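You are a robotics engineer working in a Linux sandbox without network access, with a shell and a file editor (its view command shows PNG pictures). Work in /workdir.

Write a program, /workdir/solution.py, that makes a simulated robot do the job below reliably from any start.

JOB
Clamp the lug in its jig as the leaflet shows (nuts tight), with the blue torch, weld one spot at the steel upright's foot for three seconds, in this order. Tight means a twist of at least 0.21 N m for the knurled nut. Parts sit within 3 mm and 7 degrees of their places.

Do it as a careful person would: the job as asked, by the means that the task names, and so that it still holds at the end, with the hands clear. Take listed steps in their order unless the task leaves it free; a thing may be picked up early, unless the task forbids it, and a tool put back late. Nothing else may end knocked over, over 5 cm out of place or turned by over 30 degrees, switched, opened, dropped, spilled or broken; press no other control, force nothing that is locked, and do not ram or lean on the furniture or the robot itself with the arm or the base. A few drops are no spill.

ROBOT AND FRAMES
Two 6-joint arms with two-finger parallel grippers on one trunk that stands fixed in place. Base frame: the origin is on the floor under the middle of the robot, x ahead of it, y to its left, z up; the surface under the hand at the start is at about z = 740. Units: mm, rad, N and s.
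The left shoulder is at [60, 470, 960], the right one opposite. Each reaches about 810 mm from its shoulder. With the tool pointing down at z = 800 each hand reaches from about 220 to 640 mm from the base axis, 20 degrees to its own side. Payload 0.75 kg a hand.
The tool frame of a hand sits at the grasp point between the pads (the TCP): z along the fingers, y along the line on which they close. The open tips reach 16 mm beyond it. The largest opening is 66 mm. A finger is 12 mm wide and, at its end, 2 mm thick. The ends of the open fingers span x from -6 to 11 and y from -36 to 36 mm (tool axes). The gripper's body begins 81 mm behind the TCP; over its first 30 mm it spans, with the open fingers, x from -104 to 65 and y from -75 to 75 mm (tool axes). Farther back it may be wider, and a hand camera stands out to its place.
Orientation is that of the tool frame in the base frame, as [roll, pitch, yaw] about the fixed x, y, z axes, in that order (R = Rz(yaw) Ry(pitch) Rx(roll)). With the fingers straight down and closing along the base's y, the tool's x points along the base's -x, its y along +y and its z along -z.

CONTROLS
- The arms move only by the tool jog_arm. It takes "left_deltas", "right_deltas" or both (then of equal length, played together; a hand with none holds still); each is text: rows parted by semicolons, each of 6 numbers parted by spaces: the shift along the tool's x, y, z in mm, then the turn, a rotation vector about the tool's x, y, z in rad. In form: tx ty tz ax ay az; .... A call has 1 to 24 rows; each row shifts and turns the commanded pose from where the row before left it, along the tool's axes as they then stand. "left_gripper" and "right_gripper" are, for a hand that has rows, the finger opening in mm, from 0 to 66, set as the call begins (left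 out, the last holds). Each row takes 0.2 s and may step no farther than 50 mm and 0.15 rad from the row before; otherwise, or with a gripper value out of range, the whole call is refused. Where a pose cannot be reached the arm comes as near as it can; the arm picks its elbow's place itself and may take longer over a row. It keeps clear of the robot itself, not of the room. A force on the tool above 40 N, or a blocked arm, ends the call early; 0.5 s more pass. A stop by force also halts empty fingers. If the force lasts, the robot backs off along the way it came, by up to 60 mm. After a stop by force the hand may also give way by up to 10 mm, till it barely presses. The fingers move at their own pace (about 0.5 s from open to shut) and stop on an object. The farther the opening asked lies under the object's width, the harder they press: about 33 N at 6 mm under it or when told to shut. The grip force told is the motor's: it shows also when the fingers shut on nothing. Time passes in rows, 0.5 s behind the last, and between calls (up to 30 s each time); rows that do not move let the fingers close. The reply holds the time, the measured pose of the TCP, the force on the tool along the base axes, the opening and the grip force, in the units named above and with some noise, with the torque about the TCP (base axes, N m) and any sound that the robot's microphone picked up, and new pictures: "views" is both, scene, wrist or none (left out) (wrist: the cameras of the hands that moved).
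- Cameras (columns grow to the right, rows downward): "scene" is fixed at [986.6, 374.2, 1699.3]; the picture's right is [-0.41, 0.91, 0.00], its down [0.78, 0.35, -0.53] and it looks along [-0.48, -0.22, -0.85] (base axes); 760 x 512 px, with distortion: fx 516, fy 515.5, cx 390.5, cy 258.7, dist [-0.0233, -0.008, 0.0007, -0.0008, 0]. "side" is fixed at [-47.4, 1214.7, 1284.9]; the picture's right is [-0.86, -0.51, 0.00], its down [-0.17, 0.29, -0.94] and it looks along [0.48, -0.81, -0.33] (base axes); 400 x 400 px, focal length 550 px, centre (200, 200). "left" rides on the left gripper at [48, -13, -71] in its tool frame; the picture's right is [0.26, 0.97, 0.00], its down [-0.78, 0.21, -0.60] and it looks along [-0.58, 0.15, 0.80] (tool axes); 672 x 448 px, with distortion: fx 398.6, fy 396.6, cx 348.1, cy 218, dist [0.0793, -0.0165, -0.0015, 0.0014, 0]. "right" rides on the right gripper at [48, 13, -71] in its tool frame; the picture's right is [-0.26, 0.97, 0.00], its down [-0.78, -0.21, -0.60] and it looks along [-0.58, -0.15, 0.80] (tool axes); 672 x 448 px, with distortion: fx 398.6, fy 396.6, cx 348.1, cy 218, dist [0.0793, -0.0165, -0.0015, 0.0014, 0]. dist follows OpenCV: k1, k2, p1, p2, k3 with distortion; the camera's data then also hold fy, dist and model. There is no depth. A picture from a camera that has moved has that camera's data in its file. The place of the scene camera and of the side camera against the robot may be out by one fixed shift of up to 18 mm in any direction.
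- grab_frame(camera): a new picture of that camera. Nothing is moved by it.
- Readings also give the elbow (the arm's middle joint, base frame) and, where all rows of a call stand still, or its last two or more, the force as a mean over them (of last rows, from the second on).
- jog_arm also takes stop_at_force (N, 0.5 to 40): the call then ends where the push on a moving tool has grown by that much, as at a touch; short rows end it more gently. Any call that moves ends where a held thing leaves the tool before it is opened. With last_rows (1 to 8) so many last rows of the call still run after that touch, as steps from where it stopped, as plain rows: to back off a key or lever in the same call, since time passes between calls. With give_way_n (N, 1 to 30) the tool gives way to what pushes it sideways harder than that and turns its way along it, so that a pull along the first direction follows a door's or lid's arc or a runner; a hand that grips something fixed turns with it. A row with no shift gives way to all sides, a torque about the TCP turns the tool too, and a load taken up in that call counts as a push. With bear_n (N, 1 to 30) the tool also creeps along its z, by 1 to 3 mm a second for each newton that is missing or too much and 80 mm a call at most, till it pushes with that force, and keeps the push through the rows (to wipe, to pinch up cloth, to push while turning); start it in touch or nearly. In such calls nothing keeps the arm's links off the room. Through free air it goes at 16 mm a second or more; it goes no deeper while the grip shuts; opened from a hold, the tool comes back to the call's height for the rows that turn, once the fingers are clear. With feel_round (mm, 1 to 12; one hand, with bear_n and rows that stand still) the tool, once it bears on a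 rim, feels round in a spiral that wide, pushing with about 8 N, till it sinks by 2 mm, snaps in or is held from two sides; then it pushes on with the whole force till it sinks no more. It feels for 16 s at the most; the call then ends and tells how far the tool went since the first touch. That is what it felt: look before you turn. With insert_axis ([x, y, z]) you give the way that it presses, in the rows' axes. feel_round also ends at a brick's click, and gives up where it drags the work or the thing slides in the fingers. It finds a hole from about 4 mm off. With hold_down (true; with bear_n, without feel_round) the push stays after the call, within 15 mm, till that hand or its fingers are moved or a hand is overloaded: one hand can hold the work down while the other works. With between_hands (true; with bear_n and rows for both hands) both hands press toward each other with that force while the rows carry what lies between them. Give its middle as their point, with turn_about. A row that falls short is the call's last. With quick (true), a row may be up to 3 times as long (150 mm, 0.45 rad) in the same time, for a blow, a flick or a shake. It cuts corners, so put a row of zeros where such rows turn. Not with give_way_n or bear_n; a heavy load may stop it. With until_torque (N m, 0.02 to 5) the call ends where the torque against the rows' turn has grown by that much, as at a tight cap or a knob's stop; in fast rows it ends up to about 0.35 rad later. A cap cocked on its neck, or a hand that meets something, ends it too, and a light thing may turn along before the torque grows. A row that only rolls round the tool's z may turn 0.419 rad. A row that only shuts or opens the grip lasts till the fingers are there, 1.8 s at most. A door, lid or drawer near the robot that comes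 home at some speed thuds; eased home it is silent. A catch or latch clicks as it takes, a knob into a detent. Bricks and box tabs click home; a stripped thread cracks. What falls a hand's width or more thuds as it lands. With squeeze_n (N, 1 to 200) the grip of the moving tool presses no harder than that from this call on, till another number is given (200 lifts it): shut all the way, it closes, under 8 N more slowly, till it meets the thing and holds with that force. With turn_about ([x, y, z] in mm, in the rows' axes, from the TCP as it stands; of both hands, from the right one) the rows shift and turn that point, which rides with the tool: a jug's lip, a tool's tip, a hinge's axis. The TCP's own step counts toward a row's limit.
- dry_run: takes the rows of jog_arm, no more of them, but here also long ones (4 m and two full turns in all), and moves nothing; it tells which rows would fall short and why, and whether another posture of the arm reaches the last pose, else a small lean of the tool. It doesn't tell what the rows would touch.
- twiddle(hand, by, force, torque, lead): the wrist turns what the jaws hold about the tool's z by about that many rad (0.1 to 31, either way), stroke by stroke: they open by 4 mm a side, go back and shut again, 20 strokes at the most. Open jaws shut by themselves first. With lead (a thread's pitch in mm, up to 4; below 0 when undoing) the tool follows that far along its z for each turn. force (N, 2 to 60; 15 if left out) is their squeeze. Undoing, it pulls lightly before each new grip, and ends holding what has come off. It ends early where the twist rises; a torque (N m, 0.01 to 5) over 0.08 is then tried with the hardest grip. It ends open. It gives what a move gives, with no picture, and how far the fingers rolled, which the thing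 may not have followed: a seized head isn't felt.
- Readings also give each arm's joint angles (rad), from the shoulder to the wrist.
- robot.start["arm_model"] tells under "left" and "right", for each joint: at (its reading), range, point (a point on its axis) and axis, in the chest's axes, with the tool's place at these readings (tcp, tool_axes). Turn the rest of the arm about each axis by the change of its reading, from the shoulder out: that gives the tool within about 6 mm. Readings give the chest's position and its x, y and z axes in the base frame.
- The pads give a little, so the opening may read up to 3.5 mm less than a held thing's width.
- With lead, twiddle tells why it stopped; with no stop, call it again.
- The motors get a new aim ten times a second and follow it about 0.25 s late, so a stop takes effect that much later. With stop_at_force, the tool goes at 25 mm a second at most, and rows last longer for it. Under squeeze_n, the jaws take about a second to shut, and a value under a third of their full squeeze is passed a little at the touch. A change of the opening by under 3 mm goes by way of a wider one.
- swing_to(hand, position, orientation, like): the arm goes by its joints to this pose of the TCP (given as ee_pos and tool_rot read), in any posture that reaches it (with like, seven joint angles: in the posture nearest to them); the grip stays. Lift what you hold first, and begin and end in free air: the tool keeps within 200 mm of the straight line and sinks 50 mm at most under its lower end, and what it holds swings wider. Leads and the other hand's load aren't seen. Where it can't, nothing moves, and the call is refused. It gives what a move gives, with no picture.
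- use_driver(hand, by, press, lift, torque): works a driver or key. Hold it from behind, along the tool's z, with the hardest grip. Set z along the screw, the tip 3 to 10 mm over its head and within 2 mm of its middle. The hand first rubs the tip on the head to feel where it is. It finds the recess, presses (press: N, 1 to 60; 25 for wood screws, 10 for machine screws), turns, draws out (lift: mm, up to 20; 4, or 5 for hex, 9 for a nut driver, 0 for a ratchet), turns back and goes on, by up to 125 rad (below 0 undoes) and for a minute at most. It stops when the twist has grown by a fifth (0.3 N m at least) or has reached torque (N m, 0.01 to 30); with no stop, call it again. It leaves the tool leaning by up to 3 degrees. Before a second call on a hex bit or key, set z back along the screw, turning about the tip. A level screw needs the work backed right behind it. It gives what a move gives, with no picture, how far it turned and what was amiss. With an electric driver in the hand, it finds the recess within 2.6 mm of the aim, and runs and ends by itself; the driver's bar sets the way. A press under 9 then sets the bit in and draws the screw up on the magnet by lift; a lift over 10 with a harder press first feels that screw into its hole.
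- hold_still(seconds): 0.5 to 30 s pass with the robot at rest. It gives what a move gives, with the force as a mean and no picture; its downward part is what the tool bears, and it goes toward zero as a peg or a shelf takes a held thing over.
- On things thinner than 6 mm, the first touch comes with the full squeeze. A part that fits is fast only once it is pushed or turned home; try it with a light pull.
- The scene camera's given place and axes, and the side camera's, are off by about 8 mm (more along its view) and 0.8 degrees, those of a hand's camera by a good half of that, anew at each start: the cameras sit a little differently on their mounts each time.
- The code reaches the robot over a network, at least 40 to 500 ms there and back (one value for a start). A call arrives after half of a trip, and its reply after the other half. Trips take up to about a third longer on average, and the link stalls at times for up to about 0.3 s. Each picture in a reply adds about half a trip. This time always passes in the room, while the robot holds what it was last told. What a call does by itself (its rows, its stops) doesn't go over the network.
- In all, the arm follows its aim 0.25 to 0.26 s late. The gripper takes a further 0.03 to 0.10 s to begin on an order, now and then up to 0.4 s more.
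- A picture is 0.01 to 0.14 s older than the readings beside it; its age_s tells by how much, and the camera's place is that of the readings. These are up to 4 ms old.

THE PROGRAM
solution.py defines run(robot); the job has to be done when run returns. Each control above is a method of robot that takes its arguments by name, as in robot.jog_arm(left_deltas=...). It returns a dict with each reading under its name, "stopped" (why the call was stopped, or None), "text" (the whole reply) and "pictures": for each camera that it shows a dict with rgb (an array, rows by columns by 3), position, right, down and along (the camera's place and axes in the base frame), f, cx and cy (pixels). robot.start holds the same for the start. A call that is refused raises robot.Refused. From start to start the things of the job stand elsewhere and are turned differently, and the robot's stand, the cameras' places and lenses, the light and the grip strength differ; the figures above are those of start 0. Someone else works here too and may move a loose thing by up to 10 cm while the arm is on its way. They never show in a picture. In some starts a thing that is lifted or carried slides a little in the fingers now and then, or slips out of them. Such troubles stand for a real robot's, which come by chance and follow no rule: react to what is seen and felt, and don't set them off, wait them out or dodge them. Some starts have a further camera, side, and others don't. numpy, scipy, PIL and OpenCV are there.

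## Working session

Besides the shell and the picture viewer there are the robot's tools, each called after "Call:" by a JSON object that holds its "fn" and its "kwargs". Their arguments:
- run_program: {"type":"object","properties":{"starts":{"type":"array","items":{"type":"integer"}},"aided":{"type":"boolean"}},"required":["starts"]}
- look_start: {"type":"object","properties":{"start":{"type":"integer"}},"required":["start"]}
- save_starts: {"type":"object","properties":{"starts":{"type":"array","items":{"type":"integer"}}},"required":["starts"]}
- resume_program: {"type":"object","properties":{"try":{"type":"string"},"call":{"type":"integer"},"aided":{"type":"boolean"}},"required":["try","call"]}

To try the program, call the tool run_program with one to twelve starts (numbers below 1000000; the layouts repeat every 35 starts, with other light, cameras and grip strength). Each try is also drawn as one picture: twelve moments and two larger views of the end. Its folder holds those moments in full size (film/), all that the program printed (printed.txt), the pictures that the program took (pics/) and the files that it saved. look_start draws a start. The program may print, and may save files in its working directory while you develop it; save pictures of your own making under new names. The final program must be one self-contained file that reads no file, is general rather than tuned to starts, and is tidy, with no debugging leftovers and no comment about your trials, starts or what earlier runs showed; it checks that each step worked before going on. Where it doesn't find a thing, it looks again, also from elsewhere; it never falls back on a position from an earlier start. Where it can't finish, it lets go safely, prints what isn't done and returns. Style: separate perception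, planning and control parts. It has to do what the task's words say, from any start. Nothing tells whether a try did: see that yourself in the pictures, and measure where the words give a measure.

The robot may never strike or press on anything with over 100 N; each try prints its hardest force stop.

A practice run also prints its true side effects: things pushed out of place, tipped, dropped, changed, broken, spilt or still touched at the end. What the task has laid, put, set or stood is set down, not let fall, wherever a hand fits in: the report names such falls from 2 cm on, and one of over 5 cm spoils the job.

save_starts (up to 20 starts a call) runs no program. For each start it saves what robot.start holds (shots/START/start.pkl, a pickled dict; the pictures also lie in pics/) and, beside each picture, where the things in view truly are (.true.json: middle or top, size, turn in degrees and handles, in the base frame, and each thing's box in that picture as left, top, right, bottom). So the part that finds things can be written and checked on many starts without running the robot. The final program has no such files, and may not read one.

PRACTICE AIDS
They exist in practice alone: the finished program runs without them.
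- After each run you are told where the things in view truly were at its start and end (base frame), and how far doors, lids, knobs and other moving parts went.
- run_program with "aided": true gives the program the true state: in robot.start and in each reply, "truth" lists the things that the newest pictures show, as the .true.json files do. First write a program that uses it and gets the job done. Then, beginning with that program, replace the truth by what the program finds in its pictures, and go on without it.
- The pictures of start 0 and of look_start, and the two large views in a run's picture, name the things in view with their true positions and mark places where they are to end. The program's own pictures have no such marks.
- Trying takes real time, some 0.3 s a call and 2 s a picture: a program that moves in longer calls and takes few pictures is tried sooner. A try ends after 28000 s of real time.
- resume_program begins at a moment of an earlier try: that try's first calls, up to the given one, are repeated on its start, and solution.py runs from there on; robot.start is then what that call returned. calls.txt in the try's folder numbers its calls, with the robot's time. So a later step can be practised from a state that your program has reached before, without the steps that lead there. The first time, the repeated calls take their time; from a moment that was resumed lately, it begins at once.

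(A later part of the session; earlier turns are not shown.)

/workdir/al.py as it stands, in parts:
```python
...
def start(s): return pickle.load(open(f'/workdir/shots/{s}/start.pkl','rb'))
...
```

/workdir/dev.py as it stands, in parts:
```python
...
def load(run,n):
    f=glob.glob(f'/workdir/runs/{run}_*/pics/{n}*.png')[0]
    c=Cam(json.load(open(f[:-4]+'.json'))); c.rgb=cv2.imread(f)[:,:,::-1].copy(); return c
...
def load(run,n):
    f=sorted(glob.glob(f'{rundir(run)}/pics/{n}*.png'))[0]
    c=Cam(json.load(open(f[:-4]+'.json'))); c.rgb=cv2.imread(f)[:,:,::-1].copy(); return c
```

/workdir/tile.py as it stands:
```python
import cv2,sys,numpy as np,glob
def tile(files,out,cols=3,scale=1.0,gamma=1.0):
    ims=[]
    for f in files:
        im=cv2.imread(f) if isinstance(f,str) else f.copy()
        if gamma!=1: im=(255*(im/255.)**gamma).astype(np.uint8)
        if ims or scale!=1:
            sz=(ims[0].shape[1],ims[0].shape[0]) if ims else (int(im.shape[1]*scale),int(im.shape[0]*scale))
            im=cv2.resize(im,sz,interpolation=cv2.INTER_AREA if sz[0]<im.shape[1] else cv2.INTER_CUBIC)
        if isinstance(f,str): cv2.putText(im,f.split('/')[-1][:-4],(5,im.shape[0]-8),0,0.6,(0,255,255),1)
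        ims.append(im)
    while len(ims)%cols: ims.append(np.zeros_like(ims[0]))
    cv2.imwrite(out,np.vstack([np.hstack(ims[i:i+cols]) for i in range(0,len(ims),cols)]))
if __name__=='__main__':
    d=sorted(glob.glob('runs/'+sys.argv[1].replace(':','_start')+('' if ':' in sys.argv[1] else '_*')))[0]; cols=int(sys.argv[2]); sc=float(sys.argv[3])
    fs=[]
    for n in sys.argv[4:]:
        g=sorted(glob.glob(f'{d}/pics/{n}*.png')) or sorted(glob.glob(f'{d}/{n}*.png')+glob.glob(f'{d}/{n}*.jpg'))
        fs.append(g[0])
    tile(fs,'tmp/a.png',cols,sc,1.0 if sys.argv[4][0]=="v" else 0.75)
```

```bash
cd /workdir; cat src/g_plan.py
```

```text
# ======================================================================================
# Planning: hand poses and the room around them
# ======================================================================================

OPEN = 66.0
STANDOFF = 13.0  # from the nozzle to the corner
LEANS = np.array([0, 10, 20, 28, 35, 41, 45, 49, 55, 62, 70, 80, 90])
STROKE_STEP = 6  # degrees between the poses of a hand that turns a nut
REST = np.array([0.0, -0.12, 2.0, 0.0, 1.26, 0.0])  # an arm drawn back before its own shoulder
MOVE_COST = 1.5  # of taking a thing and setting it down, on top of the strain at both ends


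class Trouble(Exception):
    """A step that did not work, and how many attempts it is worth."""

    def __init__(self, what, attempts=5):
        super().__init__(what)
        self.attempts = attempts


def hand_at(heading, lean, flipped):
    """The tool pose that pinches at the origin, its fingers leaning from straight down toward a heading.

    A flipped hand has its camera on the heading's side.
    """
    return rz(heading) @ ry(180 - lean) @ rz(180 * flipped) @ pose(-PAD)


# The tool's poses on the torch: of the hand that holds it, and of the one that squeezes its trigger from the side.
HOLDS = np.array([TORCH.pinches[0].frame @ hand_at(0, lean, flipped) for lean in (0, 15, 30) for flipped in (0, 1)])
SQUEEZES = np.array([shift(4, 0, 1) @ rx(cant) @ rz(heading) @ rx(90) @ hand_at(0, 90, flipped)
                     for heading in range(-130, -69, 15) for cant in (0, 6, 12) for flipped in (0, 1)])


def backed(tools, mm):
    return tools @ shift(z=-mm)


def opening_for(pinch, askew=0):
    return min(OPEN, pinch.width + pinch.spare + askew / 2)


@functools.cache
def grasps_of(kind):
    """The tool's poses on a thing, and the pinch of each."""
    grasps = [(pinch.frame @ hand_at(0, lean, flipped), pinch) for pinch in kind.pinches
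              for lean in np.union1d(LEANS, -LEANS) if abs(lean) <= pinch.lean for flipped in (0, 1)]
    return [np.array(column) for column in zip(*grasps)]


def tools_on(kind, places):
    """The tool's pose for each place of a thing, each of its twins and each grasp."""
    return (places[:, None] @ np.array(kind.twins))[:, :, None] @ grasps_of(kind)[0]


def hand_points(gap):
    """Points on the outside of a hand, in the tool frame."""
    finger = [np.linspace(FINGER[a], FINGER[b], 5) for a, b in FINGER_LINES[1:2] + FINGER_LINES[3:5]]
    finger += [[(25, 8, -49), (25, 28, -49), (-30, 8, -63), (-30, 30, -63)]]
    half = np.vstack([np.vstack(finger) + [0, gap / 2, 0], HAND_BODY, RAIL_END])
    return np.vstack([half, half * [1, -1, 1]])


def leeway(local):
    """How much nearer than they are points of the hand count: the more, the farther they are from the fingertips."""
    return 0.06 * np.linalg.norm((local - PAD)[:, ::2], axis=1)


def above_table(tools):
    local = hand_points(0)
    return (tools[..., 2, :3] @ local.T - leeway(local)).min(-1) + tools[..., 2, 3]


def clearance(tools, gap, things):
    """For each tool pose, the room between the hand and the table, the things or the work area's bounds."""
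    local = hand_points(gap)
    points = apply_each(tools, local)
    x, y, z = np.moveaxis(points, -1, 0)
    tips = apply_each(tools, PAD[None])
    far_bound = np.maximum(140, tips[..., 0] + 60 - 0.5 * tips[..., 2].clip(50)) + 0.3 * z
    near_bound = WORK_AREA[0, 0] - (z - 120).clip(0, 100)
    room = np.min([z, room_at(points, things), y - WORK_AREA[0, 1], far_bound - x, x - near_bound], 0)
    return (room - leeway(local)).min(-1)


def arm_balls(arm, postures, gap):
    """Balls (x, y, z, radius) that hold the hand and the forearm, for each posture."""
    finger = np.array([(3, 2, 10, 8), (2, 6, -10, 14), (0, 13, -35, 22), (0, 20, -62, 30)]) + [0, gap / 2, 0, 0]
    half = np.vstack([finger, (-5, 45, -100, 35)])
    local = np.vstack([half, half * [1, -1, 1, 1], (52, 0, -82, 30), (-82, 0, -112, 42)]
                      + [(0, 0, z, 45) for z in (-110, -155, -200)])
    tools, elbows = arm.calibration.limbs(postures)
    hand = apply_each(tools, local[:, :3])
    forearm = hand[..., -1:, :] + (elbows[..., None, :] - hand[..., -1:, :]) * np.linspace(0.2, 1, 5)[:, None]
    centres = np.concatenate([hand, forearm], -2)
    return np.concatenate([centres, np.r_[local[:, 3], [42] * 5][:, None] + 0 * centres[..., :1]], -1)


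def room_between(a, b):
    """The room between two sets of balls."""
    a, b = a[..., :, None, :], b[..., None, :, :]
    return (np.linalg.norm(a[..., :3] - b[..., :3], axis=-1) - a[..., 3] - b[..., 3]).min((-1, -2))


def within_reach(arm, tool):
    """The posture for a tool pose, drawn in toward the shoulder where the elbow would be nearly straight."""
    tools, elbow = arm.calibration.limbs(arm.calibration.rough_joints(tool)[0])
    inward = unit((elbow - backed(tools, arm.chain.links[2])[:3, 3]) * [1, 1, 0])
    postures = arm.calibration.rough_joints(np.array([pose(inward * mm) @ tool for mm in range(0, 200, 5)]))[0]
    return postures[np.argmax((postures[:, 2] > 0.42) & (postures[:, 1] < Chain.LEAN))].clip(Chain.LOW, Chain.HIGH)


def eye_poses(arm, target, elevations, distances, things=(), floor=TALLEST):
    """Tool poses from which an arm's camera sees a point: the poses, their postures and the joints' margins."""
    tools = []
    for azimuth, elevation, distance, flipped in itertools.product(range(0, 360, 15), elevations, distances, (0, 1)):
        tool = hand_at(azimuth + 180, 90 - elevation + (22 if flipped else -22), flipped)
        tool[:3, 3] = target + apply(rz(azimuth) @ ry(-elevation), (distance, 0, 0)) - tool[:3, :3] @ arm.mount[:3, 3]
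        tools.append(tool)
    postures, margins = arm.calibration.rough_joints(tools := np.array(tools))
    good = (margins > 0.12) & (abs(postures[:, 3]) < 1.75) & (apply_each(tools, hand_points(OPEN))[..., 2].min(1) > floor)
    good[good] = clearance(tools[good], OPEN, things) > 20
    return tools[good], postures[good], margins[good]


# ======================================================================================
# Planning: the steps of the job
# ======================================================================================

@dataclass
class Move:
    """One arm takes a thing with a grasp (the tool's pose on it) and sets it down at a goal."""
    cost: float
    arm: object = None
    thing: Thing = None
    grasp: np.ndarray = None
    pinch: Pinch = None
    goal: np.ndarray = None
    final: bool = False
    askew: float = 0.0  # by how many degrees the fingers come askew; they turn the thing square as they shut
    toward: float = 0.0  # which way they are askew


def skew(degrees, toward):
    return pose(PAD) @ ry(toward) @ rx(degrees) @ ry(-toward) @ pose(-PAD)


def best(moves):
    return min(moves, key=lambda move: move.cost, default=Move(np.inf))


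def strain(arm, tools, rise):
    """How hard it is for an arm to work at each tool pose, to come down on it from `rise`, and to see what it does."""
    margin = arm.calibration.margin(tools)
    near = tools[margin > 0]
    margin[margin > 0] = arm.calibration.margin(near, backed(near, 35), shift(z=rise) @ near)
    level_gaze = 1 + tools[..., 2, :3] @ arm.mount[:3, 2]
    return np.where(margin > 0, 0.1 / (margin.clip(0, 0.3) + 0.02) + 0.25 * level_gaze + abs(tools[..., 2, 1]), np.inf)


def cheapest_way(strains, costs):
    """The way of a thing from place 0 to place 1, given the strain of each grasp (columns) at each place (rows).

    Gives its cost, its places and its first grasp.
    """
    left = np.where(np.arange(len(strains)) == 1, 0, np.inf)
    for _ in range(5):
        onward = strains + left[:, None]
        totals = strains + onward.min(0) + costs
        left = np.minimum(left, totals.min(1))
    way = [0]
    while way[-1] != 1 and left[0] < np.inf:
        way.append(onward[:, totals[way[-1]].argmin()].argmin())
    return left[0], way, totals[0].argmin()


def weld_places():
    """The torch's poses with its nozzle pointing into the corner, and how awkward each is.

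    The farther a torch is both swung and rolled, the more it tends to turn in the fingers.
    """
    yaws, pitches, rolls = np.mgrid[20:161:5, -5:31:5, -50:51:5].reshape(3, -1)
    places = rz(yaws) @ ry(pitches) @ rx(rolls) @ pose(-NOZZLE[:3, 3])
    aims = places[:, :3, :3] @ NOZZLE[:3, 2]
    places = pose(CORNER - STANDOFF * unit(aims + unit([0, 1, -1]))) @ places
    along, across = abs(aims[:, 0]), abs(bearing(aims.T[1:]) + 45)
    costs = 0.4 * along + 0.012 * across + abs((90 - yaws) * np.sin(np.radians(rolls))) / 25
    apt = (along < 0.5) & (across < 14)
    return places[apt], costs[apt]


class Planner:
    def __init__(self, bench, arms):
        self.bench, self.arms = bench, arms

    def route(self, arm, end):
        """The postures on an arm's way to another: up, over the things, and down."""
        ends = arm.calibration.limbs(np.array([arm.wanted, end]))[0]
        local = hand_points(OPEN)
        if arm.held:
            local = np.vstack([local, apply(arm.hold, arm.held.shape.corners)])
        lowest = apply_each(ends, local)[..., 2].min(1)
        for height in range(70, 260, 20):
            stops = [within_reach(arm, shift(z=height - low) @ tool) if low < height else q
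                     for low, tool, q in zip(lowest, ends, (arm.wanted, end))]
            points = apply_each(arm.calibration.limbs(np.linspace(*stops, 20))[0], local)
            if np.all(points[..., 2] > self.bench.skyline(points, arm.held) + 30):
                break
        return stops + [end]

    def overlook(self, arm, target, distance):
        """A posture from which the arm looks down on a point as steeply as it can, if there is one."""
        tools, postures, margins = eye_poses(arm, target, (88, 75, 62, 50), (distance,))
        steepness = (apply_each(tools, arm.mount[None, :3, 3])[:, 0, 2] - target[2]) / distance
        scores = steepness + 0.3 * margins.clip(0, 0.3) - 0.04 * np.abs(postures - arm.q).sum(1)
        return postures[scores.argmax()] if len(scores) else None

    def around(self, arm, thing):
        """Three postures from which the arm sees a thing from different sides, the steepest last."""
        distances = max(170, 1.8 * thing.shape.radius) + np.array([0, 40, 90])
        tools, postures, _ = eye_poses(arm, thing.middle, (80, 60, 42), distances, self.bench.things, 50)
        if not len(tools):
            return []
        cameras = apply_each(tools, arm.mount[None, :3, 3])[:, 0]
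        hidden = [any(t.hides(camera, thing.middle[None]) for t in self.bench.besides(thing)) for camera in cameras]
        ways, costs = unit(cameras - thing.middle), np.linalg.norm(cameras - thing.middle, axis=1) / 400 + hidden
        chosen = [np.argmin(costs - ways[:, 2])]
        for _ in range(2):
            chosen.append(np.argmin(costs + (ways @ ways[chosen].T).max(1)))
        return postures[chosen[::-1]]

    def side_view(self, arm, way, whim=0.0):
        """A posture from which the arm sees the upright, with its camera lying a given way from it."""
        tools, postures, _ = eye_poses(arm, CORNER + [0, 10, 15], (35, 45, 55), (190, 220), self.bench.things, 80)
        ways = unit(apply_each(tools, arm.mount[None, :3, 3])[:, 0] - CORNER)
        return postures[np.argmax(ways @ unit(way) + CHANCE.uniform(0, whim, len(ways)))]

    def lesson(self, arm):
        """The posture from which a sighting of the jig would teach the arm's calibration most."""
        sure = bool(arm.calibration.sightings)
        _, postures, margins = eye_poses(arm, (0, 0, JIG_TOP), (80, 68, 56, 45), (230, 260) if sure else (300,))
        postures = postures[margins > min(0.25, np.median(margins))]
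        doubts = np.array([arm.calibration.doubt(q) for q in postures]) @ [1, 3] * sure
        return postures[np.argmax(np.log(doubts + 1) - 0.12 * np.abs(postures - arm.q).sum(1))]

    def viewpoint(self, helper, worker, tools, target):
        """A posture from which the helper sees `target`, a thing, while the worker takes the poses `tools`.

        It should look from the worker's side, as the worker's own camera can't.
        """
        side = tools[0][:3, 0 if abs(tools[0][2, 1]) > 0.7 else 1]
        things = self.bench.besides(worker.held) + [target]
        points = apply(target.place, target.shape.edges[::1 + len(target.shape.edges) // 60, :3] * [1, 1, 0.6])
        middle = target.place[:3, 3]
        eyes, postures, margins = eye_poses(helper, middle, (25, 38, 52), (190, 240, 300), things, 0)
        busy = arm_balls(worker, worker.calibration.rough_joints(np.array(tools))[0], OPEN).reshape(-1, 4)
        cameras = apply_each(eyes, helper.mount[None, :3, 3])[:, 0]
        distances = np.linalg.norm(cameras - middle, axis=1)
        scores = (0.5 + np.abs(unit(cameras - middle) @ side)) * (190 / distances) * (0.7 + margins.clip(0, 0.3))
        options = []
        for k in np.argsort(-scores):
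            if len(options) < 25 and room_between(arm_balls(helper, postures[k], OPEN), busy) > 25:
                stops = [helper.wanted] + self.route(helper, postures[k])
                way = np.vstack([np.linspace(a, b, 6) for a, b in itertools.pairwise(stops)])
                if room_between(arm_balls(helper, way, OPEN), busy).min() > 20:
                    free = hand_blocks(cameras[k], points - cameras[k], tools[0], OPEN, HAND_HULLS) > 1
                    for thing in self.bench.besides(worker.held):
                        free &= ~thing.hides(cameras[k], points)
                    options.append((scores[k] * free.mean() ** 2, k))
        return postures[max(options)[1]] if options else None

    def _strains(self, kind, tools, things=None, taking=False, askew=0):
        """Both arms' strain for each grasp (the last axis); with `things`, also that of a tight fit between them."""
        apt = (tools[..., 2, 2] < -0.4) & (abs(tools[..., 2, 1]) < (0.7 if taking else 0.1))
        apt |= (tools[..., 2, 2] < 0.05) & [pinch.level for pinch in grasps_of(kind)[1]]
        apt[apt] = above_table(tools[apt]) > -2 * taking
        strains = np.full(apt.shape + (2,), np.inf, np.float32)
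        strains[apt] = np.stack([strain(arm, tools[apt], kind.entry + 25) for arm in self.arms], -1)
        for pinch in kind.pinches if things else ():
            apt = np.isfinite(strains.min(-1)) & (grasps_of(kind)[1] == pinch)
            path = np.array([tools[apt], backed(tools[apt], 25), backed(tools[apt], 50), shift(z=25) @ tools[apt]])
            room = np.minimum(clearance(tools[apt], pinch.width, things),
                              clearance(path, opening_for(pinch, askew), things).min(0))[:, None]
            strains[apt] += np.where(room > -2 * taking, 0.15 * (2.5 - room).clip(0) - room.clip(None, 0), np.inf)
        return np.concatenate([strains[..., 0], strains[..., 1]], -1)

    def _taking_strains(self, thing, askew):
        """The strains of taking a thing with the fingers askew, and which way they best are so."""
        kind, ways = thing.kind, np.arange(0, 360 if askew else 1, 15)
        square, widths = tools_on(kind, thing.place[None]), np.array([pinch.width for pinch in grasps_of(kind)[1]])
        tools = square @ skew(askew, ways)[:, None, None]
        misses = (abs(tools - square)[..., 2, 1] * widths > 4) | (np.sin(np.radians(askew)) * widths > 15)
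        strains = self._strains(kind, tools, self.bench.besides(thing), True, askew) + askew / 15
        strains[np.tile(misses, 2)] = np.inf
        return strains.min(0), ways[strains.argmin(0)]

    def _free_spots(self, thing, rests):
        """Poses in which a thing could rest on the table beside the jig."""
        cells = np.moveaxis(np.mgrid[-400:400:4, -400:400:4, 8:60:20], 0, -1)
        free = (room_at(cells, self.bench.besides(thing)) > 9).all(-1) & (cells[..., 0, 0] > TABLE_EDGE + 10)
        spots = pose(CHANCE.uniform((-140, -200, 0), (80, 300, 0), (20000, 3))) @ rz(CHANCE.uniform(0, 360, 20000))
        spots = spots @ CHANCE.choice(np.array([thing.shape.resting(rest) for rest in rests]), len(spots))
        for point in itertools.product(*np.linspace(thing.shape.corners.min(0), thing.shape.corners.max(0), 6).T):
            spots = spots[free[tuple(np.round(apply_each(spots, np.array([point]))[:, 0, :2].T / 4 + 100).astype(int))]]
        return spots[:int(2000 * len(rests) / len(thing.kind.twins) ** 0.6)]

    def _first_move(self, thing, seat, spots, whim, askew=0):
        """The first move of the cheapest way to the seat, which may lead over the spots."""
        kind, others = thing.kind, self.bench.besides(thing)
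        (grasps, pinches), places = grasps_of(kind), np.array([thing.place, seat, *spots])
        taking, towards = self._taking_strains(thing, askew)
        if taking.min() == np.inf:
            return Move(np.inf)
        seats = seat @ rz([0, -40] if kind is NUT else [0])
        checked = {0: taking, 1: 2 * self._strains(kind, tools_on(kind, seats), others).max(0)}
        strains = np.vstack([self._strains(kind, tools_on(kind, places[k:k + 50])).min(1)
                             for k in range(0, len(places), 50)])
        costs = np.tile([pinch.cost for pinch in pinches], 2) + MOVE_COST + CHANCE.uniform(0, whim, 2 * len(grasps))
        while True:
            strains += 0.01  # the longer it takes, the less is hoped of the spots whose room isn't checked yet
            strains[list(checked)] = [row.min(0) for row in checked.values()]
            cost, way, choice = cheapest_way(strains, costs)
            if cost == np.inf or len(checked) > 300:
                return Move(np.inf)
            if set(way) <= set(checked):
                break
            for k in set(way) - set(checked):
                checked[k] = self._strains(kind, tools_on(kind, places[k:k + 1]), others)[0]
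        here, there = (checked[k][:, choice].argmin() for k in way[:2])
        goal = places[way[1]] @ kind.twins[there] @ inv(kind.twins[here])
        side, k = divmod(choice, len(grasps))
        return Move(cost, self.arms[side], thing, kind.twins[here] @ grasps[k], pinches[k], goal, way[1] == 1,
                    askew, towards[here, choice])

    def put_aside(self, arm):
        """The move that sets the held thing down nearby: on one of its faces if the hand can, else as it hangs."""
        thing, kind, grasp = arm.held, arm.held.kind, inv(arm.hold)
        rests = [rest @ twin for rest in kind.rests for twin in kind.twins]
        for attitude in (max(rests, key=lambda rest: rest[2, :3] @ thing.place[2, :3]), thing.place):
            spots = self._free_spots(thing, [attitude])[:600]
            costs = strain(arm, spots @ grasp, 40) + np.linalg.norm((spots - thing.place)[:, :3, 3], axis=1) / 500
            costs -= clearance(shift(z=3) @ spots @ grasp, OPEN, self.bench.besides(thing)).clip(None, 0)
            if costs.min() < 6:
                break
        for k in np.flatnonzero(costs < np.inf):
            costs[k] += self._strains(kind, tools_on(kind, spots[k] @ rz([-30, 30]))).min((1, 2)).mean().clip(0, 3)
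        return Move(costs.min(), arm, thing, goal=spots[costs.argmin()])

    def next_move(self, things, seat, whim):
        """How to bring one of the things to the seat, or else to a spot from where that is easier.

        Up to `whim` is added at random to the cost of each grasp, so that one that failed isn't tried for ever.
        """
        kind = things[0].kind
        move = best(self._first_move(thing, seat, [], whim) for thing in things)
        for bearable, rests, askew in [(6, kind.rests[:1], 0)] + [(16 + a / 2, kind.rests, a) for a in (0, 15, 28, 40)]:
            if move.cost > bearable:
                move = best([move] + [self._first_move(thing, seat, self._free_spots(thing, rests), whim, askew)
                                      for thing in things])
        if move.cost == np.inf:
            raise Trouble(f"no hand can bring the {kind.name} to its seat")
        return move

    def strokes(self, nut, whim):
        """The arm, and the hand's poses on the nut, for the longest clockwise stroke; higher up with a `whim`."""
        options, headings = [], np.arange(360, -360, -STROKE_STEP)
        for arm, lean, flipped in itertools.product(self.arms, LEANS[LEANS < 60], (0, 1)):
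            grasps = shift(z=min(12, 8.5 + 5 * whim)) @ hand_at(headings, lean, flipped)
            tools = shift(*nut.place[:2, 3], PLATE_TOP + 12) @ grasps
            postures, margins = arm.calibration.rough_joints(tools)
            good = (margins > 0.07) & (np.abs(postures - np.roll(postures, 1, 0)).max(1) < 0.4)
            good &= clearance(tools, opening_for(NUT.pinches[0]), self.bench.besides(nut)) > 1.5
            for run in np.split(np.arange(len(headings)), np.flatnonzero(~good)):
                spare = max(0, len(run) - 26) // 2
                options.append((min(len(run) - 2, 24) * (1 - lean / 110), arm, grasps[run[1 + spare:len(run) - spare]]))
        score, arm, grasps = max(options, key=lambda option: option[0])
        if score < 1:
            raise Trouble("no hand can turn the nut")
        return arm, grasps

    def _weld_at(self, place, torch, holder, holds):
        """The easiest way for the hands to work the torch at a place: its move, and the pose on its trigger."""
        other, (pinch,) = self.arms[holder is self.arms[0]], TORCH.pinches
        holding, squeezing = place @ holds, place @ SQUEEZES
        reach = np.minimum(holder.calibration.margin(holding, shift(0, -25, 25) @ holding)[:, None],
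                           other.calibration.margin(squeezing, backed(squeezing, 70)))
        if not np.any(reach > 0.05):
            return Move(np.inf), None
        balls = [arm_balls(arm, arm.calibration.rough_joints(tools)[0], gap)
                 for arm, tools, gap in ((holder, holding, pinch.width), (other, squeezing, OPEN))]
        room = np.minimum(room_between(balls[0][:, None], balls[1][None]) / 14,
                          clearance(squeezing, OPEN, self.bench.besides(torch)) / 25)
        ease = np.minimum(reach / 0.25, room).clip(None, 1)
        costs = np.where(ease > 0.2, 1 - ease + 0.1 * SQUEEZES[:, 0, 0] + abs(SQUEEZES[:, 1, 1]), np.inf)
        i, j = np.unravel_index(costs.argmin(), costs.shape)
        return Move(costs[i, j], holder, torch, holds[i], pinch, place), SQUEEZES[j]

    def weld(self, torch, whim=0.0):
        """The move that aims the torch at the corner, and the other hand's pose on the torch's trigger.

        A torch that is in a hand already keeps its grasp and, as far as it can, its attitude.
        """
        places, costs = weld_places()
        holders = {arm: inv(arm.hold)[None] for arm in self.arms if arm.held is torch}
        if holders:
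            costs = 0.3 * costs + 2 * np.linalg.norm(mismatch(torch.place, places)[:, 3:], axis=1)
        else:
            holders = {arm: HOLDS[arm.calibration.margin(torch.place @ HOLDS) > 0.08] for arm in self.arms}
        costs = costs + CHANCE.uniform(0, whim, len(costs))
        chosen = Move(np.inf), None
        for k, holder in itertools.product(np.argsort(costs), holders):
            if costs[k] < chosen[0].cost and len(holders[holder]):
                move, squeeze = self._weld_at(places[k], torch, holder, holders[holder])
                move.cost += costs[k]
                chosen = min(chosen, (move, squeeze), key=lambda option: option[0].cost)
        if chosen[0].cost == np.inf:
            raise Trouble("the hands can't work the torch at the corner")
        return chosen


def sweep(side):
    """Points that cover the work area, those on one side (the sign of y) first."""
    half = [(-20, 190), (-20, 430), (-130, 480), (-130, 300), (-130, 130), (120, 130), (120, 300), (120, 480)]
    return [(x, y * side) for x, y in half] + [(0, 0)] + [(x, -y * side) for x, y in half]


def sweep_from(point):
    """A point, others around it, and then the whole work area."""
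    return [point[:2], *circle(*point[:2], 150, 4), *sorted(sweep(1), key=lambda xy: np.linalg.norm(xy - point[:2]))]
```

```bash
cd /workdir; cat src/h_arm.py src/z_run.py src/e_model.py src/d_hand.py
```

```text
# ======================================================================================
# Control: one arm
# ======================================================================================

ROW = 0.2  # seconds


class Arm:
    """Moves an arm through true tool poses. It leads each joint by what weight and friction hold it back."""

    PLAY = np.array([3.5, 3, 2, 1.5, 1, 2]) / 1000
    MOST_PLAY = np.array([6, 15, 15, 1.5, 1, 2]) / 1000

    def __init__(self, robot, hand):
        self.robot, self.hand = robot, hand
        self.chain = Chain(robot.start["arm_model"][hand], robot.start["chest position"])
        self.calibration = Calibration(self.chain)
        self.held, self.hold, self.held_gap = None, None, 0.0  # the thing in the fingers, and its pose in the tool frame
        self._note(robot.start)
        self.mount = true_mount(robot.start["pictures"][hand], self.chain.forward(self.q), self.gap)
        self.anchor()

    @property
    def tool(self):
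        return self.calibration.tool(self.q)

    def _note(self, reply):
        position, angles, self.gap, self.force, self.moment = (
            np.array(reply[f"{self.hand}_{name}"]) for name in ("ee_pos", "tool_rot", "finger_gap", "force", "moment"))
        self.q = self.chain.joints(pose(position, Rotation.from_euler("xyz", angles).as_matrix()))
        self.time, self.heard, self.readings = reply["time"], reply.get("heard", ""), reply[f"{self.hand}_joint angles"]
        if self.held:
            self.held.rest_at(self.tool @ self.hold)

    def anchor(self):
        """Rows go on from the last commanded pose. A swing to where the arm stands makes that pose known."""
        self.command, self.wanted, self.adrift = self.q.copy(), self.q.copy(), True
        self.heading, self.trim, self.play = np.zeros(6), np.zeros(6), self.PLAY.copy()
        command = self.q + self._lag(self.q)
        tool = self.chain.forward(command)
        with contextlib.suppress(self.robot.Refused):
            self._note(self.robot.swing_to(hand=self.hand, position=tool[:3, 3].tolist(), like=self.readings,
                                           orientation=Rotation.from_matrix(tool[:3, :3]).as_euler("xyz").tolist()))
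            self.command, self.adrift = command, False
        if self.adrift: note("ADRIFT")  #DBG

    def view(self):
        view = View(self.robot.grab_frame(camera=self.hand)["pictures"][self.hand], Frame(self.tool), self.mount)
        mask_hand(view, self.tool, self.gap, FINGER_HULLS)
        return view

    def _parted(self, start, end):
        """The postures that lead on from one to another in steps that are short enough for a row."""
        distance, angle = apart(*self.chain.forward(np.array([start, end])))
        if distance < 47 and angle < 8.2:
            return [end]
        return self._parted(start, (start + end) / 2) + self._parted((start + end) / 2, end)

    def _jog(self, commands, opening=None, **options):
        """Send postures as rows; tells why the arm stopped short of the last, if it did."""
        path = [self.command]
        for command in commands:
            path += self._parted(path[-1], command)
        poses = self.chain.forward(np.array(path))
        rows = [" ".join(f"{v:.6f}" for v in to_step(inv(a) @ b)) for a, b in itertools.pairwise(poses)]
        if opening is not None:
            options[f"{self.hand}_gripper"] = float(np.clip(opening, 0, OPEN))
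        stopped, self.command = None, path[-1]
        while rows and not stopped:
            try:
                reply = self.robot.jog_arm(**{f"{self.hand}_deltas": ";".join(rows[:24])}, **options)
            except self.robot.Refused as refusal:
                self.anchor()
                raise Trouble(f"a move was refused ({refusal})") from refusal
            self._note(reply)
            stopped, rows = reply["stopped"] or "short" in reply["text"] and "fell short", rows[24:]
            if self.heard: note("HEARD", self.heard)  #DBG
        if stopped:
            note("STOP", self.hand, reply["stopped"], [l for l in reply["text"].split("\n") if "short" in l])  #DBG
            self.anchor()
        if self.held and (self.gap < 0.4 * self.held_gap or "left the tool" in (stopped or "")):
            thing, self.held = self.held, None
            raise Trouble(f"the {thing.kind.name} slipped out of the fingers")
        return stopped

    def _lag(self, q):
        outward = np.array([np.cos(q[0]), np.sin(q[0]), 0])
        elbow = 0.017 * np.sin(q[1] + q[2]) + 0.004 * self.chain.forward(q)[:3, 2] @ outward
        sag = np.array([0, 0.013 * np.sin(q[1]) + 0.5 * elbow, elbow, 0, 0, 0])
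        return self.trim - sag + self.heading * (self.play + 0.5 * np.abs(sag))

    def _learn(self, start, turned_at):
        """After a long move the miss tells of the joints' sag, after a short one also of their play."""
        miss = self.wanted - self.q
        miss *= 0.7 * (((self.q - turned_at) * self.heading > 0.002) | (miss * self.heading > 0))
        stretch = 1 + np.cos(self.q[2])
        effect = np.array([[2 * stretch, stretch], [stretch, 1]])  # misses of shoulder and elbow that cancel count less
        miss[1:3] = np.linalg.solve(effect + 0.2 * np.eye(2), effect @ miss[1:3])
        if np.abs(self.wanted - start).max() > 0.1:
            self.trim, self.play = self.trim + miss, 0.8 * self.play + 0.2 * self.PLAY
        else:
            play = (self.play + self.heading * miss / 2).clip(0, self.MOST_PLAY)
            self.trim, self.play = self.trim + miss - self.heading * (play - self.play), play

    def follow(self, postures, free=True, start=None, **options):
        """Pass through postures. A move through free air also teaches how far the joints trail."""
        start = self.q if start is None else start
        commands, turned_at, furthest = [], start.copy(), start.copy()
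        for q in postures:
            back = (np.abs(q - furthest) > 0.0012) & (np.sign(q - furthest) != self.heading)
            turned_at[back], self.heading[back] = furthest[back], np.sign(q - furthest)[back]
            furthest = np.where((q - furthest) * self.heading > 0, q, furthest)
            commands.append(q + self._lag(q))
        self.wanted = postures[-1]
        stopped = self._jog(commands + commands[-1:], **options)
        if REC: REC.log[-1]["ctl"] = dict(hand=self.hand, free=free, held=self.held and self.held.kind.name, **{k: getattr(self, k).copy() for k in "q wanted command heading trim play".split()}, start=start)  #DBG
        if free:
            if stopped or apart(*self.chain.forward(np.array([self.q, self.wanted])))[0] > 25 + 25 * self.adrift:
                raise Trouble(f"the {self.hand} arm was held up")
            if self.adrift:
                self.anchor()
            else:
                self._learn(start, turned_at)
        return stopped

    def swing(self, *stops, **options):
        """Go through postures by the joints."""
        postures = []
        for start, end in itertools.pairwise([self.wanted, *stops]):
            poses = self.chain.forward(np.linspace(start, end, 9))
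            way = np.sum([apart(a, b) for a, b in itertools.pairwise(poses)], 0)
            count = int(0.99 + max(*way / [36, 6.5], *np.abs(end - start) / 0.2))
            postures += list(np.linspace(start, end, count + 1)[1:])
        postures = [self.wanted, *postures[:-1], stops[-1]]
        ease_in, ease_out = 0.7 * postures[0] + 0.3 * postures[1], 0.7 * postures[-1] + 0.3 * postures[-2]
        self.follow([ease_in, *postures[1:-1], ease_out, postures[-1]], **options)

    def glide(self, *tools, pace=12.0, **options):
        """Go along straight lines through tool poses, `pace` mm a row."""
        postures, last = [], self.tool
        for tool in tools:
            if self.calibration.margin(tool) < -0.12:
                raise Trouble(f"a pose is out of the {self.hand} arm's reach")
            distance, angle = apart(last, tool)
            count = 1 + int(max(distance / pace, angle / 5))
            postures += [self.calibration.joints(nudged(last, mismatch(last, tool) * k / count))
                         for k in range(1, count + 1)]
            last = tool
        return self.follow(postures, **options)

    def steer(self, sideways, down=0.0):
        """A fine move on from the last one. Where it can, the wrist, which has the least play, does the sideways part."""
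        tool = self.calibration.tool(self.wanted)
        wrist = backed(tool, self.chain.links[2])[:3, 3]
        lever = apply(tool, PAD)[2] - wrist[2]
        swung = shift(*sideways) @ tool
        if lever < -90:
            swung = pose(wrist) @ from_step([0, 0, 0, -sideways[1] / lever, sideways[0] / lever, 0]) @ pose(-wrist) @ tool
        down = max(0.0, down + (swung - tool)[2, 3])
        postures = [self.calibration.joints(shift(z=-mm) @ swung) for mm in np.linspace(0, down, 2 + int(down / 1.3))]
        return self.follow(postures, free=False, start=self.wanted)

    def settle(self, tool, within):
        """Creep up on a tool pose till the fingertips are there, or bear on something."""
        for leniency in (1, 1, 1.2, 1.5, 2, 2.5):
            if apart(self.tool @ pose(PAD), tool @ pose(PAD))[0] < within * leniency or self.force[2] > 12:
                break
            self.glide(tool, pace=1)

    def grip(self, opening, rows=2, **options):
        self._jog([self.command] * rows, opening, **options)

    def let_go(self):
        self.held = None
        self.grip(self.gap + 14)
        away = backed(self.tool, 35)
        self.glide(away if self.calibration.margin(away) > -0.1 else shift(z=15) @ self.tool, pace=5, free=False)
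        self.grip(OPEN, rows=1)




def run(robot):
    job = Job(robot)
    steps = job.steps()
    try:
        job.survey()
        while steps:
            job.persist(steps[0][1])
            steps.pop(0)
    except (Trouble, robot.Refused) as trouble:
        print(f"Stopped: {trouble}. Not done: {'; '.join(name for name, _ in steps)}.")
    finally:
        for anywhere in (False, True):
            with contextlib.suppress(Trouble, robot.Refused):
                job.free_hands(anywhere)
                break

# ======================================================================================
# Perception: where an arm truly is
# ======================================================================================

class Chain:
    """An arm's kinematics, for one posture or an array of them.

    The joints are: the waist's bearing, the upper arm's lean from the vertical, the elbow's bend,
    the forearm's roll, the wrist's bend and the tool's roll.
    """

    LOW = np.array([-2.0, -0.6, 0.30, -2.3, 0.22, -3.0])
    HIGH = np.array([2.0, 1.44, 2.6, 2.3, 2.15, 3.0])
    LEAN = 1.40  # the upper arm leans no farther; what it lacks to HIGH is made up by canting the hand
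    OUTERMOST = np.array([(0, 75, -81), (0, -75, -81), (65, 0, -81), (-104, 0, -110), (0, 0, -200)], float)
    TRUNK_X = 192.0  # the robot keeps these points of its hands ahead of this

    def __init__(self, model, chest):
        points = np.array([model["point"][k] for k in (1, 3, 5)] + [model["tcp"]])
        self.shoulder = points[0] + np.round(chest)
        self.links = np.linalg.norm(np.diff(points, axis=0), axis=1)

    def forward(self, q):
        forearm = turns(2, q[..., 0]) @ turns(1, q[..., 1] + q[..., 2])
        parts = (turns(2, q[..., 0]) @ turns(1, q[..., 1]), forearm,
                 forearm @ turns(2, q[..., 3]) @ turns(1, q[..., 4]) @ turns(2, q[..., 5]))
        T = np.zeros(q.shape[:-1] + (4, 4))
        T[..., :3, :3], T[..., 3, 3] = parts[2], 1
        T[..., :3, 3] = self.shoulder + sum(R[..., 2] * length for R, length in zip(parts, self.links))
        return T

    def joints(self, T):
        """The posture for a tool pose; for one out of reach the elbow comes out nearly straight."""
        upper, fore, hand = self.links
        x, y, z = np.moveaxis(T[..., :3, 3] - T[..., :3, 2] * hand - self.shoulder, -1, 0)
        waist = np.arctan2(y, x)
        elbow = np.arccos(np.clip((x * x + y * y + z * z - upper ** 2 - fore ** 2) / (2 * upper * fore), -1, 0.99))
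        lean = np.arctan2(np.hypot(x, y), z) - np.arctan2(fore * np.sin(elbow), upper + fore * np.cos(elbow))
        M = np.swapaxes(turns(2, waist) @ turns(1, lean + elbow), -1, -2) @ T[..., :3, :3]
        return np.stack([waist, lean, elbow, np.arctan2(M[..., 1, 2], M[..., 0, 2]),
                         np.arccos(M[..., 2, 2].clip(-1, 1)), np.arctan2(M[..., 2, 1], -M[..., 2, 0])], -1)

    def elbow(self, q):
        return self.shoulder + (turns(2, q[..., 0]) @ turns(1, q[..., 1]))[..., 2] * self.links[0]

    def margin(self, q):
        """How far (rad) a posture is from the nearest limit; the hand's room before the trunk counts as one."""
        x, _, z = np.moveaxis(apply_each(self.forward(q), self.OUTERMOST), -1, 0)
        room = (x - self.TRUNK_X + (z - 850).clip(0, 20)).min(-1)
        return np.minimum(np.minimum(q - self.LOW, self.HIGH - q).min(-1), room / 100)


def mismatch(A, B):
    """The shift and the turn, along the base's axes, that lead from poses A to poses B."""
    spin = Rotation.from_matrix(B[..., :3, :3] @ np.swapaxes(A[..., :3, :3], -1, -2)).as_rotvec()
    return np.concatenate([B[..., :3, 3] - A[..., :3, 3], spin], -1)


def nudged(T, step):
    return pose(T[:3, 3] + step[:3], Rotation.from_rotvec(step[3:]).as_matrix() @ T[:3, :3])


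class Calibration:
    """Learns from sightings of the jig where the tool is at given readings.

    Its terms are the joints' offsets, the sag of shoulder and elbow, a shift and a turn of the base, and a shift
    of the tool. What they leave unexplained is spread smoothly over nearby postures.
    """

    PRIOR = np.r_[np.radians([1.5, 1.0, 1.2, 3.0, 1.8, 2.2, 0.3, 0.3]), 11, 11, 0.7, 2, 0.5, 0.5, 0.7]
    REST = spread(0.7, 0.2)
    SMOOTH = np.array([0.6, 0.4, 0.6, 0.8, 0.7, 1.5])
    MEMORY = 60

    def __init__(self, chain):
        self.chain, self.terms, self.sightings = chain, np.zeros(len(self.PRIOR)), []
        self.origin = np.array([450.0, 0.0, 740.0])  # the world's origin in the base frame, until the jig is found

    def _base(self, terms):
        return rz(terms[11]) @ pose(terms[8:11] - self.origin)

    def _offsets(self, q, terms):
        sag = np.zeros_like(q)
        sag[..., 1], sag[..., 2] = terms[6] * np.sin(q[..., 1]), terms[7] * np.sin(q[..., 1] + q[..., 2])
        return terms[:6] + sag

    def _model(self, q, terms):
        return self._base(terms) @ self.chain.forward(q + self._offsets(q, terms)) @ pose(terms[12:])

    def _slopes(self, q):
        now = self._model(q, self.terms)
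        return np.stack([mismatch(now, self._model(q, self.terms + d)).ravel() * 100
                         for d in np.diag(self.PRIOR) / 100], -1)

    def _kinship(self, a, b):
        near = np.exp(-0.5 * (((a[:, None] - b[None]) / self.SMOOTH) ** 2).sum(-1))
        return np.kron(near, np.diag(self.REST ** 2))

    def add(self, q, tool, covariance):
        self.sightings.append((q, tool, 4 * covariance + np.diag(spread(0.15, 0.04) ** 2)))
        if len(self.sightings) > self.MEMORY:
            distances = [np.abs((s[0] - q) / self.SMOOTH).sum() for s in self.sightings[:-1]]
            del self.sightings[int(np.argmin(distances))]
        self.postures, tools, noises = map(np.array, zip(*self.sightings))
        rest = self._kinship(self.postures, self.postures) + block_diag(*noises)
        for _ in range(2):
            self.slopes = self._slopes(self.postures)
            self.factor = cho_factor(self.slopes @ self.slopes.T + rest)
            misses = mismatch(self._model(self.postures, self.terms), tools).ravel()
            self.pull = cho_solve(self.factor, misses + self.slopes @ (self.terms / self.PRIOR))
            self.terms = self.PRIOR * (self.slopes.T @ self.pull)

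    def _rest(self, q):
        return self._kinship(q[None], self.postures) @ self.pull if self.sightings else np.zeros(6)

    def tool(self, q):
        return nudged(self._model(q, self.terms), self._rest(q))

    def limbs(self, q):
        """The tool's poses and the elbow's places for an array of postures."""
        return self._model(q, self.terms), apply(self._base(self.terms), self.chain.elbow(q + self.terms[:6]))

    def doubt(self, q):
        """How far (mm, degrees) the tool may be from where it is thought to be."""
        slopes = self._slopes(q)
        covariance = slopes @ slopes.T + np.diag(self.REST ** 2)
        if self.sightings:
            link = slopes @ self.slopes.T + self._kinship(q[None], self.postures)
            covariance -= link @ cho_solve(self.factor, link.T)
        doubts = np.sqrt(np.diag(covariance))
        return doubts[:3].max(), np.degrees(doubts[3:].max())

    def rough_joints(self, tools):
        """The readings for tool poses, within a millimetre or two, and their margins."""
        true = self.chain.joints(inv(self._base(self.terms)) @ tools @ pose(-self.terms[12:]))
        q = true - self._offsets(true - self.terms[:6], self.terms)
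        return q, np.minimum(self.chain.margin(q), true[..., 2] - Chain.LOW[2])

    def joints(self, tool):
        """The readings for one tool pose. At the end of its reach the hand is canted about the fingertips."""
        tool = nudged(tool, -self._rest(self.rough_joints(tool)[0]))
        pivot, cants = pose(apply(tool, PAD)) @ rz(bearing(tool[:3, 1])), np.linspace(-8, 8, 65)
        postures = self.rough_joints(pivot @ ry(cants) @ inv(pivot) @ tool)[0]
        return postures[np.argmin(postures[:, 1].clip(Chain.LEAN) + 0.003 * abs(cants))]

    def margin(self, *tools):
        return np.min([self.rough_joints(tool)[1] for tool in tools], 0)



# ======================================================================================
# Perception: the hands in the pictures
# ======================================================================================

PAD = np.array([3.0, 0.0, 14.0])  # where the fingertips pinch, in the tool frame
# Corners of the finger on the tool's +y side, with the gripper shut (tool frame).
FINGER = dict(tip=(8.0, 0.1, 16.8), tip_back=(-1.7, -0.1, 16.3), tip_out=(7.8, 1.8, 17.0), root=(18.3, 6.4, -37.7),
              root_out=(18.1, 23.6, -33.3), root_back=(-22.1, 5.5, -40.7), window=(1.8, 1.9, -0.8),
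              window_front=(10.0, 6.4, -43.5), window_back=(-12.3, 5.7, -40.7))
FINGER_LINES = [("tip", "tip_back"), ("tip_back", "root_back"), ("tip", "tip_out"), ("tip_out", "root_out"),
                ("tip", "root"), ("window", "window_front"), ("window", "window_back")]
FINGER_HULLS = [ConvexHull(points).equations for points in (
    [*FINGER.values(), (-1.7, 1.8, 16.3), (-30, 7.5, -63), (-30, 30, -63), (10, 8, -63), (10, 30, -63)],
    [(x, y, z) for x, z in circle(15.5, -49.0, 19.6, 12) for y in (7.3, 28.0)] + [(18, 6.4, -37), (18, 25, -37)])]
HAND_PROFILE = [(40, -66), (58, -66), (65, -81), (55, -100), (45, -120), (35, -140), (35, -170), (35, -200), (-35, -200),
                (-55, -179), (-75, -158), (-95, -137), (-114, -116), (-105, -96), (-85, -92), (-65, -88), (-45, -84)]
HAND_BODY = np.array([(x, y, z) for y in (0, 22) for x, z in HAND_PROFILE] + [(22, 52, -81), (-35, 52, -81)], float)
RAIL_END = [(x, 75, z) for x in (19, 0, -19) for z in (-75, -98)]
HAND_HULLS = FINGER_HULLS + [ConvexHull(HAND_BODY - [0, 15, 0]).equations]


def finger_outline(gap):
    def corner(name, side):
        return (np.array(FINGER[name]) + [0, gap / 2, 0]) * [1, side, 1]
    return Shape(lines=[(corner(a, side), corner(b, side)) for a, b in FINGER_LINES for side in (-1, 1)])


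def hand_blocks(eye, rays, tool, gap, hulls):
    """How many times its length each ray goes from the eye before it meets a hand."""
    rays = (rays @ tool[:3, :3]).astype(np.float32)
    depths = np.full(len(rays), View.FAR, np.float32)
    for planes, side in itertools.product(hulls, (-1, 1)):
        origin = apply(inv(tool), eye) * [1, side, 1] - [0, gap / 2, 0]
        enters, leaves = np.zeros(len(rays), np.float32), np.full(len(rays), View.FAR, np.float32)
        for plane in planes:
            rate = rays @ np.float32(plane[:3] * [1, side, 1]) + 1e-9
            depth = -np.float32(plane[:3] @ origin + plane[3]) / rate
            np.maximum(enters, depth, out=enters, where=rate < 0)
            np.minimum(leaves, depth, out=leaves, where=rate > 0)
        np.minimum(depths, enters, out=depths, where=enters < leaves)
    return depths


def mask_hand(view, tool, gap, hulls):
    """Note in a view where a hand blocks the sight."""
    rows, columns = view.sight.shape
    u, v = np.meshgrid(np.arange(0.5, columns, 2), np.arange(0.5, rows, 2))
    depths = hand_blocks(view.camera[:3, 3], view.rays(np.c_[u.ravel(), v.ravel()]), tool, gap, hulls)
    depths = cv2.resize(depths.reshape(u.shape), (columns, rows), interpolation=cv2.INTER_NEAREST)
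    view.sight = np.minimum(view.sight, cv2.erode(depths, np.ones((7, 7), np.uint8)))


def camera_pose(picture):
    u, _, v = np.linalg.svd(np.array([picture["right"], picture["down"], picture["along"]], float).T)
    return pose(picture["position"], u @ v)


def true_mount(picture, tool, gap):
    """Where the camera is in the tool frame, from a picture of the open fingers and the tool's pose as it was read."""
    view, fingers, options = View(picture, None), Body(finger_outline(gap), Frame(np.eye(4))), []
    for guess in itertools.product((-5, 5), (-5, 5), (-18, -9, 0, 9, 18)):
        mount = view.frame = Frame(inv(tool) @ camera_pose(picture) @ pose(guess), spread([9, 9, 15], 0.4))
        search([view], [fingers], mount, step_grid([7, 7, 6, 0, 0, 0], [0.7, 0.7, 1.5, 1, 1, 1]), 3)
        support = Fit([view], [fingers], (12, 8, 6, 4, 3, 3)).support()[0]
        options.append((mount.local, support))
    return max(options, key=lambda option: option[1])[0]
```

```bash
cd /workdir; cat al.py; ls shots | wc -l; cat > tmp/x.py <<'E'
import pickle,glob,numpy as np
rows=[]
for d in sorted(glob.glob('shots/*'),key=lambda s:int(s.split('/')[1])):
    s=pickle.load(open(d+'/start.pkl','rb'))
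    p=s['pictures']['scene']
    print(d.split('/')[1],np.round(p['position']),round(p['f']),p['rgb'].shape[:2],'side' in s['pictures'] and np.round(s['pictures']['side']['position']))
E
python3 - < tmp/x.py | head -50
```

```text
from dev import *
from viz import *
from tile import tile
import time
for _f in sorted(glob.glob('/workdir/src/[a-z]_*.py'))+['/workdir/dbg/rec.py']: exec(compile(open(_f).read(),_f,'exec'))
def pic(p):
    p=dict(p); p['rgb']=cv2.imread(p['file'])[:,:,::-1]; return p
def start(s): return pickle.load(open(f'/workdir/shots/{s}/start.pkl','rb'))
def things(s):
    out={}
    for f in sorted(glob.glob(f'/workdir/shots/{s}/pics/*.true.json')):
        for t in json.load(open(f))['things']: out[t['name'],tuple(t['centre'])]=t
    return list(out.values())
_s=start(0); CAL={h:Calibration(Chain(_s['arm_model'][h],_s['chest position'])) for h in('left','right')}
def state(run,n): 
    return _U(open(glob.glob(rundir(run)+f'/state_{n:04d}_*')[0],'rb')).load()
exec('def adjust'+open('/workdir/ba.py').read().split('def adjust')[1])

class FakeArm:
    def __init__(s,h,origin):
        s.hand=h; s.chain=CAL[h].chain; s.calibration=Calibration(s.chain); s.calibration.origin=np.array(origin,float); s.mount=told_mount(h); s.wanted=np.zeros(6); s.q=s.wanted=REST.copy(); s.held=None; s.gap=66
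def fake(n):
    th=things(n); to=[t for t in th if t['name']=='blue torch'][0]; J=np.array([to['centre'][0]-20,round(to['centre'][1],-1)+280,740]); b=Bench()
    for t in th:
        k={'slotted plate':BOARD,'strap clamp':CLAMP,'knurled nut':NUT,'blue torch':TORCH}.get(t['name'])
        if k:
            T=shift(*(np.array(t['centre'])-J)[:2])@rz(t['yaw'])@{BOARD:shift(0,50),TORCH:rz(180)@shift(-45)}.get(k,np.eye(4)); f=Frame(T); b.things+=[Thing(m,f,l) for m,l in SETS[k]]
    b.surveyed=True
    return b,Planner(b,[FakeArm(h,J) for h in('left','right')]),J
def view_at(run,n,job=None,log=None):
    log=log or loadlog(run)
    if job is None:
        fs=sorted(glob.glob(rundir(run)+'/state_*')); f=[f for f in fs if int(f.split('state_')[1][:4])>=n]; job=_U(open((f or fs[-1:])[0],'rb')).load()
    e=[e for e in log if e['n']==n and e['reply']['pictures']][0]; (h,p),=e['reply']['pictures'].items(); p=pic(p); arm=job.arms[h=='right']
    arm.q=arm.chain.joints(camera_pose(p)@inv(told_mount(h))); v=View(p,Frame(arm.tool),arm.mount)
    gap=[x['reply'][h+'_finger_gap'] for x in log if x['n']<=n and h+'_finger_gap' in x['reply']][-1]
    mask_hand(v,arm.tool,gap,FINGER_HULLS); return v
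35
0 [ 987.  374. 1699.] 516 (512, 760) [ -47. 1215. 1285.]
1 [ 431.  734. 1508.] 502 (512, 760) [ -70. 1105. 1276.]
2 [  21.  668. 1725.] 547 (512, 760) [ -10. 1052. 1085.]
3 [ -95. 1140. 2056.] 677 (512, 760) [ 694.  863. 1075.]
4 [ 269. -504. 1668.] 449 (512, 760) [ 302.  858. 1152.]
5 [-354.  802. 1570.] 677 (512, 760) [ 276.  887. 1068.]
6 [ 897.  291. 1734.] 479 (512, 760) [-288. 1043. 1452.]
7 [ 225.  790. 1365.] 518 (512, 760) [-311. 1354. 1567.]
8 [-244. 1076. 1912.] 677 (512, 760) [ 302.  824. 1127.]
9 [  73.  727. 1395.] 592 (512, 760) [-228. 1439. 1517.]
10 [ 991.  510. 1455.] 486 (512, 760) [  78.  786. 1206.]
11 [ 106. -416. 1726.] 469 (512, 760) [ 622. 1159. 1216.]
12 [  17.  952. 1723.] 677 (512, 760) [-452. 1823. 1806.]
13 [-197.  872. 2162.] 677 (512, 760) [  71.  754. 1161.]
14 [-217.  942. 2132.] 677 (512, 760) [ 175.  864. 1171.]
15 [ 913. -400. 1715.] 616 (512, 760) [  10. 1203. 1275.]
16 [ 325. -590. 1640.] 447 (512, 760) [-294.  382. 1229.]
17 [ 348.  757. 1545.] 542 (512, 760) [ 260. 1658. 1408.]
18 [ 897.  621. 1490.] 512 (512, 760) [  47.  826. 1157.]
19 [ 909.  542. 1530.] 518 (512, 760) [  75.  713. 1230.]
20 [ 352.  776. 1482.] 501 (512, 760) [-143. 1502. 1513.]
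21 [ 967.  834. 1696.] 652 (512, 760) [ 245.  859. 1201.]
22 [ 904.  775. 1858.] 612 (512, 760) [ -12.  852. 1195.]
23 [ 948.  227. 1612.] 567 (512, 760) [ -85. 1119. 1370.]
24 [  96.  816. 1888.] 646 (512, 760) [ 197.  917. 1069.]
25 [ 203.  816. 1376.] 519 (512, 760) [ 874.  815. 1167.]
26 [ 409.  534. 1640.] 463 (512, 760) [  57.  735. 1182.]
27 [ 908. -554. 1551.] 551 (512, 760) [ 189. 1690. 1255.]
28 [ 128.  564. 1581.] 525 (512, 760) [ -27. 1491. 1553.]
29 [ 887.  586. 1509.] 517 (512, 760) [ -41. 1008. 1339.]
30 [ 511.  899. 1871.] 611 (512, 760) [ 315. 1224. 1318.]
31 [-233.  780. 1611.] 677 (512, 760) [ 197.  822. 1056.]
32 [ 154.  895. 2055.] 677 (512, 760) [ -59.  948. 1252.]
33 [-124.  791. 1778.] 677 (512, 760) [ 166.  859. 1216.]
34 [ 168.  782. 1533.] 527 (512, 760) [-190. 1518. 1626.]
```

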